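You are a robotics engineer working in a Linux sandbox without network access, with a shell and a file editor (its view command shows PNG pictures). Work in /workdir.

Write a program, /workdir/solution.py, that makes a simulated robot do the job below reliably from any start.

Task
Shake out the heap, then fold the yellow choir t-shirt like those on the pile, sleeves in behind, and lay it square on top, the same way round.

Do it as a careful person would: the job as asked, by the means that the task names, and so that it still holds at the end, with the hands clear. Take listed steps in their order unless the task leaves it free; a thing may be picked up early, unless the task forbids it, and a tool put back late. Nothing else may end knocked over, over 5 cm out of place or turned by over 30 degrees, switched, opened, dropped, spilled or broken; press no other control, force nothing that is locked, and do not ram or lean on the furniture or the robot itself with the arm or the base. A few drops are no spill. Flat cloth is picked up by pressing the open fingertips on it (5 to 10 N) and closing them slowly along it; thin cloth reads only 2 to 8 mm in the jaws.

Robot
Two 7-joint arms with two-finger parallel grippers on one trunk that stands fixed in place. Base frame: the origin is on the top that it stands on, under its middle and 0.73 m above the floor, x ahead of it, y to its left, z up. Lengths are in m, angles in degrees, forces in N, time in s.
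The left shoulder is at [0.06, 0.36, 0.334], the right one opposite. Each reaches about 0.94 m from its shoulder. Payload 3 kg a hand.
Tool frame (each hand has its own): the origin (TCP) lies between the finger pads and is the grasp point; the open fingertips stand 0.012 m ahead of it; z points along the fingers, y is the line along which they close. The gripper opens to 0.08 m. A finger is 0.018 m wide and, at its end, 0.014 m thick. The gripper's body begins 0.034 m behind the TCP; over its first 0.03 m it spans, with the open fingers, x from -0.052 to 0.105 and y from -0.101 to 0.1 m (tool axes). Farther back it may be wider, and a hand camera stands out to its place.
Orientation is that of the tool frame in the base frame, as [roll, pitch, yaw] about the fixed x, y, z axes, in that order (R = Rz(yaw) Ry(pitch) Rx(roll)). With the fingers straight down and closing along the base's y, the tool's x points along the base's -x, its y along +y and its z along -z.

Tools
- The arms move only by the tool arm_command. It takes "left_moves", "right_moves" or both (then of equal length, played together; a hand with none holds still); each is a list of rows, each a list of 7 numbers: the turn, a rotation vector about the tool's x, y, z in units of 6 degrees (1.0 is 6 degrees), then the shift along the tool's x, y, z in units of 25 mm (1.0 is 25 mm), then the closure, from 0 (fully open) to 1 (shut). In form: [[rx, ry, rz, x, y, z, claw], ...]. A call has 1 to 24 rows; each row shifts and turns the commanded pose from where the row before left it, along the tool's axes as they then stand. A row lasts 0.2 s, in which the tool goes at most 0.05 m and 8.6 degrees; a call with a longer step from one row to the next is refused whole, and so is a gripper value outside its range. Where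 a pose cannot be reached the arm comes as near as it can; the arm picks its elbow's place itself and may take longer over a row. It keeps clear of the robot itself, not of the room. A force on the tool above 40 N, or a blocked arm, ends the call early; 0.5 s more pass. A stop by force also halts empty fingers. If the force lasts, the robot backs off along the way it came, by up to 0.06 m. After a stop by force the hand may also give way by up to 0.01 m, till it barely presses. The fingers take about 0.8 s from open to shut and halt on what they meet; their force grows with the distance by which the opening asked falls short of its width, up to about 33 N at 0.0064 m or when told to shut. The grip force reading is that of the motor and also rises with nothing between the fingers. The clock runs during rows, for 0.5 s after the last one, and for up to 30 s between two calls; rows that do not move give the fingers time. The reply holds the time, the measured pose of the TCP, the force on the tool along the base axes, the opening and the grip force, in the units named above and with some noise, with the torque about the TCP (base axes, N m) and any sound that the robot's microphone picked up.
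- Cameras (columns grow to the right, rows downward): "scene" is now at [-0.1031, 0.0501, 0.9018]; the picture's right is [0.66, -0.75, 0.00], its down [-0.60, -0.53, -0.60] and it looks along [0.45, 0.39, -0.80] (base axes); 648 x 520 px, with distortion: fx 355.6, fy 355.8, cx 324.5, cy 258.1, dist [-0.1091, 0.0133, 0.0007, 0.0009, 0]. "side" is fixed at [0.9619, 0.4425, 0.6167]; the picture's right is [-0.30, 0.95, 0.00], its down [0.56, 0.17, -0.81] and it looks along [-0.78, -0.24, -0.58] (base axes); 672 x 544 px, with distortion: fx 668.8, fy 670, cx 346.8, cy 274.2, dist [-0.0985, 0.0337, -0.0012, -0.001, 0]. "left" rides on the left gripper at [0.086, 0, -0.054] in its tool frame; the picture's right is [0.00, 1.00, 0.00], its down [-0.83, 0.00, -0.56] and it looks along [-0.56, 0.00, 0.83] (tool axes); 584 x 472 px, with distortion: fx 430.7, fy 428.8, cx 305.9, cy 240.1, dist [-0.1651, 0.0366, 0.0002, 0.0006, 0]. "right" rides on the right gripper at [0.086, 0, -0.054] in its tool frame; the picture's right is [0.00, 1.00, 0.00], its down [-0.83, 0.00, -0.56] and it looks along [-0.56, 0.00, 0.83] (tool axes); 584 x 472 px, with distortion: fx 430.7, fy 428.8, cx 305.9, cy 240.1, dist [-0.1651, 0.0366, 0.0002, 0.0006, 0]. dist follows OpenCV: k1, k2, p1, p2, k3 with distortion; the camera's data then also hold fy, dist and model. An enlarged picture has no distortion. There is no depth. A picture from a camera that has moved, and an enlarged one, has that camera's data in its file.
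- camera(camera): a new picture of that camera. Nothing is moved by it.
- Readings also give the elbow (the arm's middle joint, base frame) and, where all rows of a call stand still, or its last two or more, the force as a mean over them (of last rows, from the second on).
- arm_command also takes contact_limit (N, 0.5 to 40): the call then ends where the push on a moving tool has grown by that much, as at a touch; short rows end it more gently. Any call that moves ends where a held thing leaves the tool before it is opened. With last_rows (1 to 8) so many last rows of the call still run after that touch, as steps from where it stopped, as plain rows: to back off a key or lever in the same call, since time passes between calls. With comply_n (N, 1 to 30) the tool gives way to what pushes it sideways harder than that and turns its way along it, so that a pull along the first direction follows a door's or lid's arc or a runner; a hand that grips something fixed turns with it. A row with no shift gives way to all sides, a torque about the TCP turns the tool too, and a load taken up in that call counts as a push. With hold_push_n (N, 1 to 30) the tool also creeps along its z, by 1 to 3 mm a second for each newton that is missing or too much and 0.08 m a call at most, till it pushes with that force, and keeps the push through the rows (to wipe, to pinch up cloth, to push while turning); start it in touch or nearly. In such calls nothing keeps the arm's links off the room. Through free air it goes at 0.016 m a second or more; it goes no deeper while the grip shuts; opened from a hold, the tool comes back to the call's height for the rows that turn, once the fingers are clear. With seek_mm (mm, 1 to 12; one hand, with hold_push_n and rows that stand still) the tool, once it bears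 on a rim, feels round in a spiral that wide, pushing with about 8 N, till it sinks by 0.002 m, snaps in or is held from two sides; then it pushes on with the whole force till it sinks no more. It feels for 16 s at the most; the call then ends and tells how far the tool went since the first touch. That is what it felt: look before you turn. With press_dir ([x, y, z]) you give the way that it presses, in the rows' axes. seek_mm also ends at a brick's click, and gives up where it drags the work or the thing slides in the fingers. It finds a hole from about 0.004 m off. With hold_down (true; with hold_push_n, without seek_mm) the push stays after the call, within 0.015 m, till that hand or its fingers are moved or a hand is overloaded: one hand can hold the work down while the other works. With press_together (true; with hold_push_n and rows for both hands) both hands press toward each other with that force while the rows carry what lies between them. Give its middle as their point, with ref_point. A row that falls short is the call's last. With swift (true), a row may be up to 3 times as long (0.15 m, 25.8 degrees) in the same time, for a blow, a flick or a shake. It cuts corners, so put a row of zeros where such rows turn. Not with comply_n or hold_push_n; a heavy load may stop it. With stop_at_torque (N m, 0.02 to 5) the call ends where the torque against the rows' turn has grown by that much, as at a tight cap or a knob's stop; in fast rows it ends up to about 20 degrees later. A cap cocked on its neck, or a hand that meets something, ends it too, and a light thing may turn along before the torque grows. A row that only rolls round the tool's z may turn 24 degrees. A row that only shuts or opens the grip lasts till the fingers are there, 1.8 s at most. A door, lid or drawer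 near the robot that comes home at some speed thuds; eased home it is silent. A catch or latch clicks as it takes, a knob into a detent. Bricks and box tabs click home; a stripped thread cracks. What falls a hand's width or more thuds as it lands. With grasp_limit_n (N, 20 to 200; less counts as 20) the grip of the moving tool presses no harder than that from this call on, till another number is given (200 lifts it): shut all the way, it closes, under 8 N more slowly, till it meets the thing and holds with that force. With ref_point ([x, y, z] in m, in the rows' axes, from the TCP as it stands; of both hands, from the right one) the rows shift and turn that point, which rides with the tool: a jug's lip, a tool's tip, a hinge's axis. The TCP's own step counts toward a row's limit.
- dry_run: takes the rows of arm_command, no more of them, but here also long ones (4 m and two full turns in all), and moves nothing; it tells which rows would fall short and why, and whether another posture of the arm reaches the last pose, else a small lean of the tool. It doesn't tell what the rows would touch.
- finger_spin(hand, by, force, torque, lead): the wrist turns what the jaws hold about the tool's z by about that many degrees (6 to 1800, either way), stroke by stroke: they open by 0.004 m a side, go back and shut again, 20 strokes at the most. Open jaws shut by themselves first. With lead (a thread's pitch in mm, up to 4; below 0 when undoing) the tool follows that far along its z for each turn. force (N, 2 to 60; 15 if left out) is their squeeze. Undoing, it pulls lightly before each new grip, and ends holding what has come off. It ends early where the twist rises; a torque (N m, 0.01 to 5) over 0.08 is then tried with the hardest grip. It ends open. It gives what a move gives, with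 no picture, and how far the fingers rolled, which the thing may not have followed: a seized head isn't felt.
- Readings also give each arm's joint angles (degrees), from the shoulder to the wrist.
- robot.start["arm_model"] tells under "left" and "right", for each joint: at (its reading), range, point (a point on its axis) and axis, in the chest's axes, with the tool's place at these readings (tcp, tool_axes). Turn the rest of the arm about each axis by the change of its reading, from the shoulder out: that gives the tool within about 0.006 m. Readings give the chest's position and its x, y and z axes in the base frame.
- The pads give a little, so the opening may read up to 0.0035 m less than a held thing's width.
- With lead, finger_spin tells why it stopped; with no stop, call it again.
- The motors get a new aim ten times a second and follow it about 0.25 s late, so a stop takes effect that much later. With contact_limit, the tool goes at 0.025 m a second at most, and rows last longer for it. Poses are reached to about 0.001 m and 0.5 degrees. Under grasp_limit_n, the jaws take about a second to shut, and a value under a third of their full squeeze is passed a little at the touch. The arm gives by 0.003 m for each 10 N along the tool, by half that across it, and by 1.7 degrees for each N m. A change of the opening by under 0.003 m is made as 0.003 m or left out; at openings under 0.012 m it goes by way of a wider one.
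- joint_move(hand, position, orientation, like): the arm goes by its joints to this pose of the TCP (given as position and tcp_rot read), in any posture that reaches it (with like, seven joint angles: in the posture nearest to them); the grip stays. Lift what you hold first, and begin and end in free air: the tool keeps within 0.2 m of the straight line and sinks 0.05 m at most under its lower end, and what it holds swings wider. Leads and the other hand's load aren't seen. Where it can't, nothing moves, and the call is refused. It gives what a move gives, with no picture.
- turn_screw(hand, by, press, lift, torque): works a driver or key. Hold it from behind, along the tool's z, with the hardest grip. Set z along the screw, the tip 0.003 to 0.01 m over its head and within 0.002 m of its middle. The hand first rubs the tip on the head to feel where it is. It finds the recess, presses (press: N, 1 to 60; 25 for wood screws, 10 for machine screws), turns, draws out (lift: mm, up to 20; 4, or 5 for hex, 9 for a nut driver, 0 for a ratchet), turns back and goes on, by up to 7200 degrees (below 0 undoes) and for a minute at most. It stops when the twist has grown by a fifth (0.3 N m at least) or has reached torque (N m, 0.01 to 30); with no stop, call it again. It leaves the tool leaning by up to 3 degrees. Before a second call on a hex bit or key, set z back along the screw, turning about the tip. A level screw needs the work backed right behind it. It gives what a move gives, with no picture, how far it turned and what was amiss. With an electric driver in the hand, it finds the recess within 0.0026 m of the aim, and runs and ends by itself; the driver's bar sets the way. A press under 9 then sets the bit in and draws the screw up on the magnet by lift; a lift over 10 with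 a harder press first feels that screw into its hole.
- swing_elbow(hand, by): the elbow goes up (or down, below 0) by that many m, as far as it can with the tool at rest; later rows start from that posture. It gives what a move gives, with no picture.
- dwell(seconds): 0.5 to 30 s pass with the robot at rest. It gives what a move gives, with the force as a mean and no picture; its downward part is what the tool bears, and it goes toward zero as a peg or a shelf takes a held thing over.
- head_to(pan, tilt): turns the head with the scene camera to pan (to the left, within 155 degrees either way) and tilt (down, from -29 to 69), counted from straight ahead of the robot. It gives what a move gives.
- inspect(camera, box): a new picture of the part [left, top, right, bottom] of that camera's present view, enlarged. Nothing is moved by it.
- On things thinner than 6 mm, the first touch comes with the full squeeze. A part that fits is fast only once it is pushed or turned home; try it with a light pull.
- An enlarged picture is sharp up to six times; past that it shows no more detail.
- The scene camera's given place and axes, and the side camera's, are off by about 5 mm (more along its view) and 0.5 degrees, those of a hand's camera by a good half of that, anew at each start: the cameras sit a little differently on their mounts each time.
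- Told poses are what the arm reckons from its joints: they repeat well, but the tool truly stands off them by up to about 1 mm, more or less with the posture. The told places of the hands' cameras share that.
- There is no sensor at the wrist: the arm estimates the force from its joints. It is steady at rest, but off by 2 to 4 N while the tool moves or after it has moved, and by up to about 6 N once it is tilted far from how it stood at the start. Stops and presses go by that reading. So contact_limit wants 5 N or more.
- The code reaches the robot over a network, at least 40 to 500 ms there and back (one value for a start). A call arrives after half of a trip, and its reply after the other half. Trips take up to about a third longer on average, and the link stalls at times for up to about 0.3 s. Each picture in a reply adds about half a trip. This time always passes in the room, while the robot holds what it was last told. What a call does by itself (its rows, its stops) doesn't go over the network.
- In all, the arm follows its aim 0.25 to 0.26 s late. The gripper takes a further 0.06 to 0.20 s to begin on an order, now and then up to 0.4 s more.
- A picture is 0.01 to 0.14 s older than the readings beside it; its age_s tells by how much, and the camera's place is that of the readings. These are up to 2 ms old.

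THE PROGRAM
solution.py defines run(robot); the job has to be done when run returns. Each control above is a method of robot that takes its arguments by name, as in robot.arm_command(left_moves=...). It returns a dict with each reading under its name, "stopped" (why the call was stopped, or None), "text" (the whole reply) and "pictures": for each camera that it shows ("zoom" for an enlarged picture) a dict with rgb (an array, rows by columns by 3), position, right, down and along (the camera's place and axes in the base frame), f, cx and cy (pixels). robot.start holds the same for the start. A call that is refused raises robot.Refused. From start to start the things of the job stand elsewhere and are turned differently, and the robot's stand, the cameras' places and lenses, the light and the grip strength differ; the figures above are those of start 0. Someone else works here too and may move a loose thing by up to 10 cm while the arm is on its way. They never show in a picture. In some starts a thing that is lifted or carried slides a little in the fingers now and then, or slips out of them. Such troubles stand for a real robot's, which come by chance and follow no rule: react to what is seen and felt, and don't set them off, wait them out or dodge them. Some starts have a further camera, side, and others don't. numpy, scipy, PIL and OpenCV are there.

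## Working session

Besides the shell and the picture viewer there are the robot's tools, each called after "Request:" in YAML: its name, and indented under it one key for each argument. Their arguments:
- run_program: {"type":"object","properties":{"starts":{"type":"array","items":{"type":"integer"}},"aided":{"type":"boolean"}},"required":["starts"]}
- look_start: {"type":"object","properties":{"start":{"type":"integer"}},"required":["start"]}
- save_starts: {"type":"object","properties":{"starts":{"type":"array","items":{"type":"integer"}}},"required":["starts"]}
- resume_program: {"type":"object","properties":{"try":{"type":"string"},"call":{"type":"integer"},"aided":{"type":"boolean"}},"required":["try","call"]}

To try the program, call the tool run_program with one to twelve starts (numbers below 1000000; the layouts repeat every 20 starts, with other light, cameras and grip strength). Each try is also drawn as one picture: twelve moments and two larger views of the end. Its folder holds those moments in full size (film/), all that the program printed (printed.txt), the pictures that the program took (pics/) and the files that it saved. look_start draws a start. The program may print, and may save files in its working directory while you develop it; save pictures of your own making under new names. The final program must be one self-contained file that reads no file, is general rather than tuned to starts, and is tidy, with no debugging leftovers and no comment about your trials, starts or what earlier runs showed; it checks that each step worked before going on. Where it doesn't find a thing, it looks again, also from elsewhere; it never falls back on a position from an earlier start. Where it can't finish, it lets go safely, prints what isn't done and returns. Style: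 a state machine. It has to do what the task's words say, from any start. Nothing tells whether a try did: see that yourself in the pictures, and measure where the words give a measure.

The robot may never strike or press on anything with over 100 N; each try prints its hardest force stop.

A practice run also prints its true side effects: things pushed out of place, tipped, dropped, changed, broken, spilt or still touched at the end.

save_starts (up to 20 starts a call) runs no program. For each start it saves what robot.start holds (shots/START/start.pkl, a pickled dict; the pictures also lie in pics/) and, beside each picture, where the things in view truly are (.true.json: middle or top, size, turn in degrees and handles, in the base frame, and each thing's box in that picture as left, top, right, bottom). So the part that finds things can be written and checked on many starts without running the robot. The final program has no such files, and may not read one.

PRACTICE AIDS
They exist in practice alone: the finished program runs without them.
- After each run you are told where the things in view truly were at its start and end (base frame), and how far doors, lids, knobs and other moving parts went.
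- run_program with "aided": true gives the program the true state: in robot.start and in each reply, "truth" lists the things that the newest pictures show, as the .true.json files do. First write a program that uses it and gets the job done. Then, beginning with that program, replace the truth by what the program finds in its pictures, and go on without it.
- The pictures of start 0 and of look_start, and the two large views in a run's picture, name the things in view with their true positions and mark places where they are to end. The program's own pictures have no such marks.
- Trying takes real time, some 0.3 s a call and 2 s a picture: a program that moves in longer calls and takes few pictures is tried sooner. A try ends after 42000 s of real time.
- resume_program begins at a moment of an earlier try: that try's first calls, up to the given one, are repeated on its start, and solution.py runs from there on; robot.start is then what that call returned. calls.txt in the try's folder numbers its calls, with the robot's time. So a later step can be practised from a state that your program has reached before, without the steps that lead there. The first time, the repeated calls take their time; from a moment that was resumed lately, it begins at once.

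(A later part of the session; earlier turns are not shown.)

View /workdir/dev/v.png

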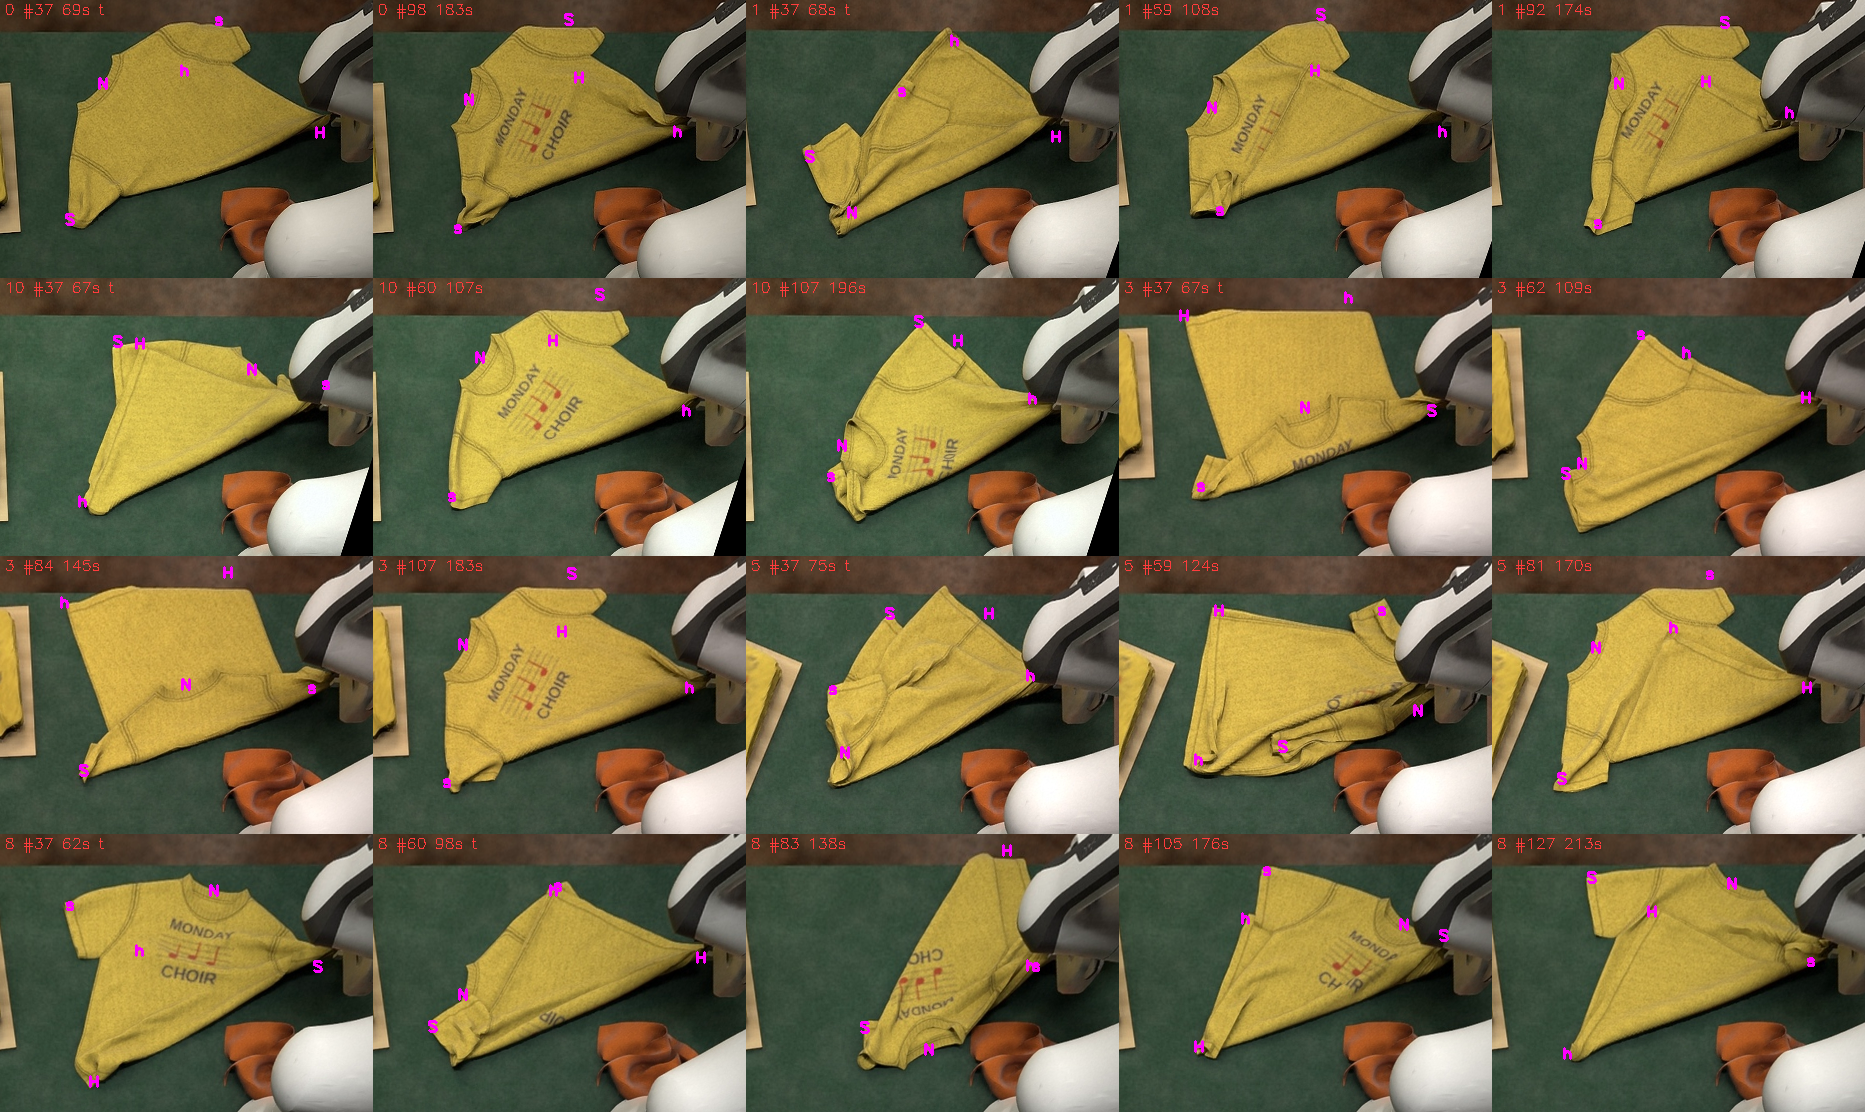

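```bash
cd /workdir; wc -l dev/sol.py; sed -n 1,420p dev/sol.py
```

```text
1035 dev/sol.py
"""Shake out a heaped t-shirt, fold it like those on the pile and lay it square on top.

The lowest point of a hanging shirt is one of its corners. The hands pass the shirt from corner to
corner and shake it until they hold a shoulder and a hem corner, and lay it out flat, print up. They
fold the lower half under the upper one, take it up along one side fold, so that this side hangs
behind, and lay it on the pile in an S, which puts the other side behind too.

Places on a shirt are (u, v): u across from its middle line, v along it from the top of the collar.
"""

from contextlib import suppress
from typing import NamedTuple

import cv2
import numpy as np
from scipy.ndimage import binary_fill_holes
from scipy.spatial.transform import Rotation

LEFT, RIGHT = HANDS = ("left", "right")
SHOULDER_OF = {LEFT: np.array([0.06, 0.36]), RIGHT: np.array([0.06, -0.36])}
YAW_MIDDLE = {LEFT: -90.0, RIGHT: 90.0}
REST_TWIST = {LEFT: -15.0, RIGHT: -25.0}  # an upper arm twists the other way as it swings inward
UPPER_ARM, FOREARM = 0.3266, 0.3928
FINGERS_DOWN = Rotation.from_euler("y", 180, degrees=True)
FULL_GAP = 0.08
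LAYER = 0.0019  # gap of the jaws for each pinched layer
TOUCH_Z = 0.017  # the open fingertips are about to touch flat cloth
HOVER_Z = 0.11
TIME_LIMIT = 900.0

CELL = 0.002
WORK_HEAD = (0, 56)
WORK_BOX = [225, 195, 540, 447]
WORK_AREA = ((0.06, -0.58), (0.62, 0.20))
WHOLE_TABLE = ((0.0, -0.60), (0.64, 0.88))

PILE_TOP = 0.048
PILE_HALF = np.array([0.0945, 0.1145])
HEM_V = 0.443
FOLD_V = 0.232
SIDE_U = 0.157
FOLD_U = 0.085
SHOULDER_HOLD = np.array([0.128, 0.053])
HEM_HOLD = np.array([0.147, 0.431])


class Trouble(Exception):
    """A step did not work out."""


class Overload(Trouble):
    """A move was stopped."""


# ---------------------------------------------------------------- geometry


def norm(vector):
    return np.linalg.norm(vector, axis=-1)


def unit(vector):
    return np.asarray(vector, float) / max(norm(vector), 1e-9)


def heading(vector):
    return float(np.degrees(np.arctan2(vector[1], vector[0])))


def wrapped(angle, middle=0.0, period=360.0):
    return (angle - middle + period / 2) % period - period / 2 + middle


class Frame:
    """A place and direction on the table; `along` runs from a shirt's collar to its hem."""

    def __init__(self, origin, angle):
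        self.origin = np.array(origin[:2], float)
        self.angle = wrapped(float(angle))
        self.along = np.array([np.cos(np.radians(angle)), np.sin(np.radians(angle))])
        self.across = np.array([-self.along[1], self.along[0]])
        self.axes = np.array([self.across, self.along])

    def at(self, places):
        return self.origin + np.asarray(places) @ self.axes

    def local(self, points):
        return (np.asarray(points)[..., :2] - self.origin) @ self.axes.T


class Outline:
    """A symmetric shape, given by its half: points on its rim with their normals, and within it."""

    def __init__(self, half, firm_width=1.0):
        half = np.array(half)
        self.ring = np.vstack([half, half[-2::-1] * [-1, 1]])
        rim, normals = [], []
        for start, end in zip(self.ring, self.ring[1:]):
            count = max(1, round(norm(end - start) / 0.01))
            rim += [start + (end - start) * (k + 0.5) / count for k in range(count)]
            normals += [unit(end - start)[::-1] * [1, -1]] * count
        firm = np.abs(np.array(rim)[:, 0]) < firm_width
        self.rim, self.normals = np.array(rim)[firm], np.array(normals)[firm]
        self.middle = (self.ring.min(0) + self.ring.max(0)) / 2
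        grid = self.middle + np.mgrid[-12:13, -12:13].reshape(2, -1).T * 0.025
        self.inside = grid[self.depth(grid) > 0]

    def depth(self, places):
        """How far the places lie within the shape."""
        ring = self.ring.astype(np.float32)
        return np.array([cv2.pointPolygonTest(ring, tuple(map(float, p)), True) for p in places])


COLLAR = [(0, 0.016), (0.03, 0.011), (0.051, 0)]
SLEEVE = [(0.247, 0.11), (0.203, 0.194), (0.160, 0.178)]
SHIRT = Outline([*COLLAR, (0.135, 0.045), *SLEEVE, (SIDE_U, HEM_V), (0, HEM_V)])
HALVED = Outline([*COLLAR, (0.092, 0.022), (0.155, 0.045), (0.155, FOLD_V), (0, FOLD_V)], 0.11)
FOLDED = Outline([(0, -0.103), (0.03, -0.105), (0.05, -0.112), (0.065, -0.095), (0.089, -0.084),
                  (0.089, 0.1), (0.08, 0.109), (0, 0.109)])


# ---------------------------------------------------------------- seeing


def project(picture, points):
    """Columns and rows at which a picture shows the points; -1 where it cannot."""
    offset = np.float32(points - np.asarray(picture["position"]))
    x, y, depth = (offset @ np.float32(picture[axis]) for axis in ("right", "down", "along"))
    x, y = x / np.maximum(depth, 0.01), y / np.maximum(depth, 0.01)
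    r2 = x * x + y * y
    if picture.get("dist") is not None:
        k1, k2, p1, p2, k3 = picture["dist"]
        radial = 1 + r2 * (k1 + r2 * (k2 + r2 * k3))
        x, y = (x * radial + 2 * p1 * x * y + p2 * (r2 + 2 * x * x),
                y * radial + 2 * p2 * x * y + p1 * (r2 + 2 * y * y))
    columns = picture["f"] * x + picture["cx"]
    rows = picture.get("fy", picture["f"]) * y + picture["cy"]
    return [np.float32(np.where((depth > 0.01) & (r2 < 2.2), v, -1)) for v in (columns, rows)]


def classify(picture, points):
    """Which of the points look like yellow cloth and green table, and how red they are."""
    image = cv2.GaussianBlur(picture["rgb"].astype(np.float32), (0, 0), 0.8)
    r, g, b = cv2.split(cv2.remap(image, *project(picture, points), cv2.INTER_LINEAR))
    warm = (g - b) / (r + g + b + 2)
    yellow = (warm > 0.18) & (r > 0.95 * g) & (g > 0.66 * r) & (r > 20)
    green = (g > 1.08 * r + 1) & (g > 1.08 * b) & (g > 12)
    return yellow, green, (r + 12) / (g + 12) * (r > 60)


def morph(mask, operation, size):
    kernel = cv2.getStructuringElement(cv2.MORPH_ELLIPSE, (size, size))
    return cv2.morphologyEx(mask.astype(np.uint8), operation, kernel) > 0


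def pieces(mask, least):
    """The connected parts of a mask with at least that area, largest first."""
    _, labels, stats, _ = cv2.connectedComponentsWithStats(mask.astype(np.uint8))
    areas = stats[1:, cv2.CC_STAT_AREA] * CELL ** 2
    return [labels == k + 1 for k in np.argsort(-areas) if areas[k] >= least]


class View:
    """A picture laid onto a level plane: where it shows cloth, bare table and red print."""

    def __init__(self, picture, area, height=0.003, shift=(0.0, 0.0)):
        self.corner, self.height, self.shift = np.array(area[0]), height, shift
        size = np.round((area[1] - self.corner) / CELL).astype(int) + 1
        self.points = self.corner + CELL * np.moveaxis(np.indices(size), 0, -1)
        cloth, self.bare, redness = classify(
            picture, np.dstack([self.points - shift, np.full(size, height)]))
        cloth = morph(cloth, cv2.MORPH_OPEN, 3)
        self.cloth = binary_fill_holes(morph(cloth, cv2.MORPH_CLOSE, 7)) & ~self.bare
        usual = np.percentile(redness[cloth], 70) if cloth.any() else np.inf
        self.red = (redness > 1.13 * usual) & morph(self.cloth, cv2.MORPH_ERODE, 7)

    def forget(self, part):
        self.cloth, self.bare, self.red = (m & ~part for m in (self.cloth, self.bare, self.red))

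    def leave_out(self, pile, margin):
        self.forget((np.abs(pile.local(self.points)) < PILE_HALF + margin).all(-1))

    def keep_largest(self):
        """Keeps the largest piece of cloth alone and tells whether there is one."""
        found = pieces(self.cloth, 0.002)
        self.cloth = found[0] if found else np.zeros_like(self.cloth)
        self.red &= self.cloth
        return bool(found)

    @property
    def area(self):
        return self.cloth.sum() * CELL ** 2

    @property
    def sign(self):
        return np.float32(self.cloth) - np.float32(self.bare)

    def read(self, layer, points):
        index = np.round((np.asarray(points) - self.corner) / CELL).astype(int)
        return layer[tuple(np.moveaxis(index.clip(0, np.array(layer.shape) - 1), -1, 0))]

    def edge(self, point, outward, span=0.03):
        """Where the cloth ends on the line through a point; the point itself if it does not."""
        line = point + np.outer(np.arange(-span, span, CELL / 2), outward)
        on = np.flatnonzero(self.read(self.cloth, line))
        return line[on[-1]] if len(on) and on[-1] < len(line) - 1 else point

    def tip(self, outward, near=None, radius=0.05):
        """The cloth's outermost point in a direction, and the way from there into the cloth."""
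        cloth = self.points[self.cloth]
        among = cloth if near is None else cloth[norm(cloth - near) < radius]
        if len(among) < 20:
            raise Trouble("there is no corner to take")
        reach = among @ outward
        tip = among[reach > reach.max() - 0.003].mean(0)
        tip = among[np.argmin(norm(among - tip))]
        return tip, unit(cloth[norm(cloth - tip) < 0.05].mean(0) - tip)

    def match(self, outline, frame, band=0.009):
        """For each point of the rim: 1 where the cloth ends there, about 0 where it does not."""
        inner, outer = (self.read(self.sign, frame.at(outline.rim + side * band * outline.normals))
                        for side in (-1, 1))
        return (inner - outer) / 2

    def fit(self, outline, middle, angle, turn, slide):
        """The frame in which an outline best covers the cloth and follows its edges."""
        pad = int((slide + 0.42) / CELL)
        sign = np.pad(self.sign, pad)
        cover = np.pad(np.float32(self.cloth), pad).ravel()
        strides = np.array([sign.shape[1], 1])

        def index(offsets):
            return np.round(offsets / CELL).astype(np.int32) @ strides

        def search(field, band, middle, angles, shifts, thin):
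            rim, normals = outline.rim[::thin] - outline.middle, outline.normals[::thin]
            starts = index(middle + shifts - self.corner + pad * CELL)[:, None]
            best = []
            for angle in angles:
                axes = Frame((0, 0), angle).axes
                inner, outer = (field.take(starts + index((rim + side * band * normals) @ axes),
                                           mode="clip").sum(1) for side in (-1, 1))
                covered = cover.take(starts + index((outline.inside - outline.middle) @ axes),
                                     mode="clip").sum(1)
                score = (inner - outer) * 0.005 * thin + covered * 0.005
                best.append((score.max(), angle, middle + shifts[score.argmax()]))
            return best

        def grid(step, count):
            return np.mgrid[-count:count + 1, -count:count + 1].reshape(2, -1).T * step

        coarse, medium, fine = (cv2.GaussianBlur(sign, (0, 0), s).ravel() for s in (3, 2, 1.2))
        rough = search(coarse, 0.014, np.asarray(middle), angle + np.arange(-turn, turn + 1, 5),
                       grid(0.012, round(slide / 0.012)), 2)
        polished = []
        for _, angle, middle in sorted(rough, key=lambda entry: -entry[0])[:8]:
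            for field, band, turns, step in ((medium, 0.008, 1.5, 0.004), (fine, 0.005, 0.5, 0.002)):
                score, angle, middle = max(
                    search(field, band, middle, angle + turns * np.arange(-2, 3), grid(step, 2), 1),
                    key=lambda entry: entry[0])
            polished.append((score, angle, middle))
        _, angle, middle = max(polished, key=lambda entry: entry[0])
        return Frame(Frame(middle, angle).at(-outline.middle), angle)

    def offset_to(self, close_up, span):
        """The shift that lays this view onto a close-up, and the share in which they then agree."""
        steps = round(span / CELL)
        size = np.array(close_up.cloth.shape) + 2 * steps
        around = close_up.corner + CELL * (np.moveaxis(np.indices(size), 0, -1) - steps)
        wide, near = self.read(self.sign, around), close_up.sign
        agree = cv2.matchTemplate(wide, near, cv2.TM_CCORR)
        known = cv2.matchTemplate(np.abs(wide), np.abs(near), cv2.TM_CCORR)
        if known[steps, steps] < 0.2 * near.size:
            return np.zeros(2), 1.0
        share = 0.5 + 0.5 * agree / np.maximum(known, 1)
        shifts = CELL * (steps - np.moveaxis(np.indices(share.shape), 0, -1))
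        best = np.unravel_index(np.argmax(share - 0.8 * norm(shifts)), share.shape)
        return shifts[best], float(share[best])


def find_pile(view, middle, angle, turn, slide):
    """The pile's frame, from its middle, and the share of its rim that is seen there."""
    view.bare = ~view.cloth
    pile = view.fit(FOLDED, middle, angle, turn, slide)
    return pile, float(view.match(FOLDED, pile).mean())


def print_place(view, frame, half):
    """Where the red print lies within a box about the frame's origin, or None."""
    red = frame.local(view.points[view.red])
    red = red[(np.abs(red) < half).all(1)]
    return red.mean(0) if len(red) >= 15 else None


# ---------------------------------------------------------------- moving


class Pace(NamedTuple):
    step: float
    turn: float


SLOW, STEADY, BRISK, SWIFT = Pace(0.026, 6), Pace(0.046, 8), Pace(0.075, 14), Pace(0.11, 22)


class Spot(NamedTuple):
    """A hand's pose: `lean` is the way and angle by which its wrist leans from upright."""
    point: np.ndarray
    yaw: float
    lean: np.ndarray
    gap: float


def to(place=None, z=None, **changes):
    """The changes that make a hand's next Spot."""
    if place is not None:
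        changes["point"] = np.array([place[0], place[1], z], float)
    if "lean" in changes:
        changes["lean"] = np.array(changes["lean"], float)
    return changes


def bow(hand, point):
    """The lean that keeps the wrist clear of its own shoulder, and adds reach far from it."""
    out = point[:2] - SHOULDER_OF[hand]
    stretch = np.hypot(norm(out), 1.1 * max(point[2] - 0.1, 0))
    near = np.interp(norm(out), [0.12, 0.19, 0.31], [45, 30, 0])
    return unit(out) * (near - np.interp(stretch, [0.76, 0.95], [0, 40]))


def levelled(hand, place, yaw, lean=(0.0, 0.0)):
    """The lean with which both fingertips meet the table together."""
    closing = Frame((0, 0), yaw).across
    return lean - closing * ((lean + bow(hand, np.r_[place, 0])) @ closing)


def rotations(hand, spots):
    leans = np.array([s.lean + bow(hand, s.point) for s in spots])
    tilts = Rotation.from_rotvec(np.radians(leans) @ [[0, 1, 0], [-1, 0, 0]])
    return tilts * Rotation.from_euler("z", [[s.yaw] for s in spots], degrees=True) * FINGERS_DOWN


def posture(hand, spot, twist):
    """Joint angles that about reach a spot, with the elbow over the arm."""
    out = spot.point[:2] - SHOULDER_OF[hand]
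    lean = np.radians((spot.lean + bow(hand, spot.point)) @ unit(out))
    wrist = (norm(out) + 0.21 * np.sin(lean) - 0.088 * np.cos(lean),
             spot.point[2] + 0.21 * np.cos(lean) + 0.088 * np.sin(lean) - 0.334)
    span = min(norm(wrist), 0.71)
    at_shoulder, at_wrist = (np.degrees(np.arccos((span ** 2 + a ** 2 - b ** 2) / (2 * a * span)))
                             for a, b in ((UPPER_ARM, FOREARM), (FOREARM, UPPER_ARM)))
    shoulder, elbow = 75.4 - heading(wrist) - at_shoulder, 26.8 + at_shoulder + at_wrist
    side = 1 if hand == RIGHT else -1
    return [side * heading(out) - twist, shoulder, twist, elbow, 0.0,
            180 - shoulder - elbow - np.degrees(lean), side * (heading(out) - spot.yaw)]


def rows_through(hand, spots):
    """The rows of arm_command that lead from the first spot through the others."""
    turned = rotations(hand, spots)
    back = turned[:-1].inv()
    shifts = back.apply(np.diff([s.point for s in spots], axis=0))
    claws = np.clip([1 - s.gap / FULL_GAP for s in spots[1:]], 0, 1)
    return np.c_[np.degrees((back * turned[1:]).as_rotvec()) / 6, shifts / 0.025, claws]


def between(start, goal, count):
    return [Spot(*(a + (b - a) * k / count for a, b in zip(start, goal))) for k in range(count + 1)]


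class Arms:
    """Both arms, moved through Spots; raises Trouble where they stop, fall short or lose cloth."""

    def __init__(self, robot):
        self.robot = robot
        self.reading = robot.start
        self.spot = {hand: self.measured(hand, self.gap(hand)) for hand in HANDS}
        self.holding = {hand for hand in HANDS if 0.4 * LAYER < self.gap(hand) < 0.015}
        for hand in self.holding:
            self.spot[hand] = self.spot[hand]._replace(gap=0.0)

    def gap(self, hand):
        return self.reading[f"{hand}_finger_gap"]

    def point(self, hand):
        return self.spot[hand].point

    def measured(self, hand, gap):
        point = np.array(self.reading[f"{hand}_position"], float)
        turned = Rotation.from_euler("xyz", self.reading[f"{hand}_tcp_rot"], degrees=True)
        up = turned.apply([0, 0, -1])
        lean = unit(up[:2]) * np.degrees(np.arccos(np.clip(up[2], -1, 1)))
        upright = Rotation.from_rotvec(np.radians([lean[1], -lean[0], 0])) * turned
        yaw = wrapped(heading(upright.apply([-1, 0, 0])), YAW_MIDDLE[hand])
        return Spot(point, yaw, lean - bow(hand, point), gap)

    def play(self, paths, **options):
        """Plays one row for each spot of the paths, which are equally long."""
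        for first in range(0, len(next(iter(paths.values()))), 24):
            part = {hand: path[first:first + 24] for hand, path in paths.items()}
            moves = {f"{hand}_moves": rows_through(hand, [self.spot[hand], *path]).tolist()
                     for hand, path in part.items()}
            self.reading = self.robot.arm_command(**moves, **options)
            stopped = self.reading["stopped"]
            for hand, path in part.items():
                self.spot[hand] = self.measured(hand, path[-1].gap)
            lost = {hand for hand in self.holding if self.gap(hand) < 0.4 * LAYER}
            self.holding -= lost
            if lost:
                raise Trouble("the shirt slipped out of the fingers")
            if stopped and "contact_limit" not in options:
                raise Overload(stopped)
            if not stopped and any(norm(self.point(hand) - path[-1].point) > 0.02
                                   for hand, path in part.items()):
                raise Trouble("an arm fell short")

    def move(self, pace=STEADY, left=(), right=(), **options):
        """Leads the hands through their waypoints, which they reach in step."""
        ways = {hand: list(way) for hand, way in zip(HANDS, (left, right)) if way}
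        paths = {hand: [self.spot[hand]] for hand in ways}
```

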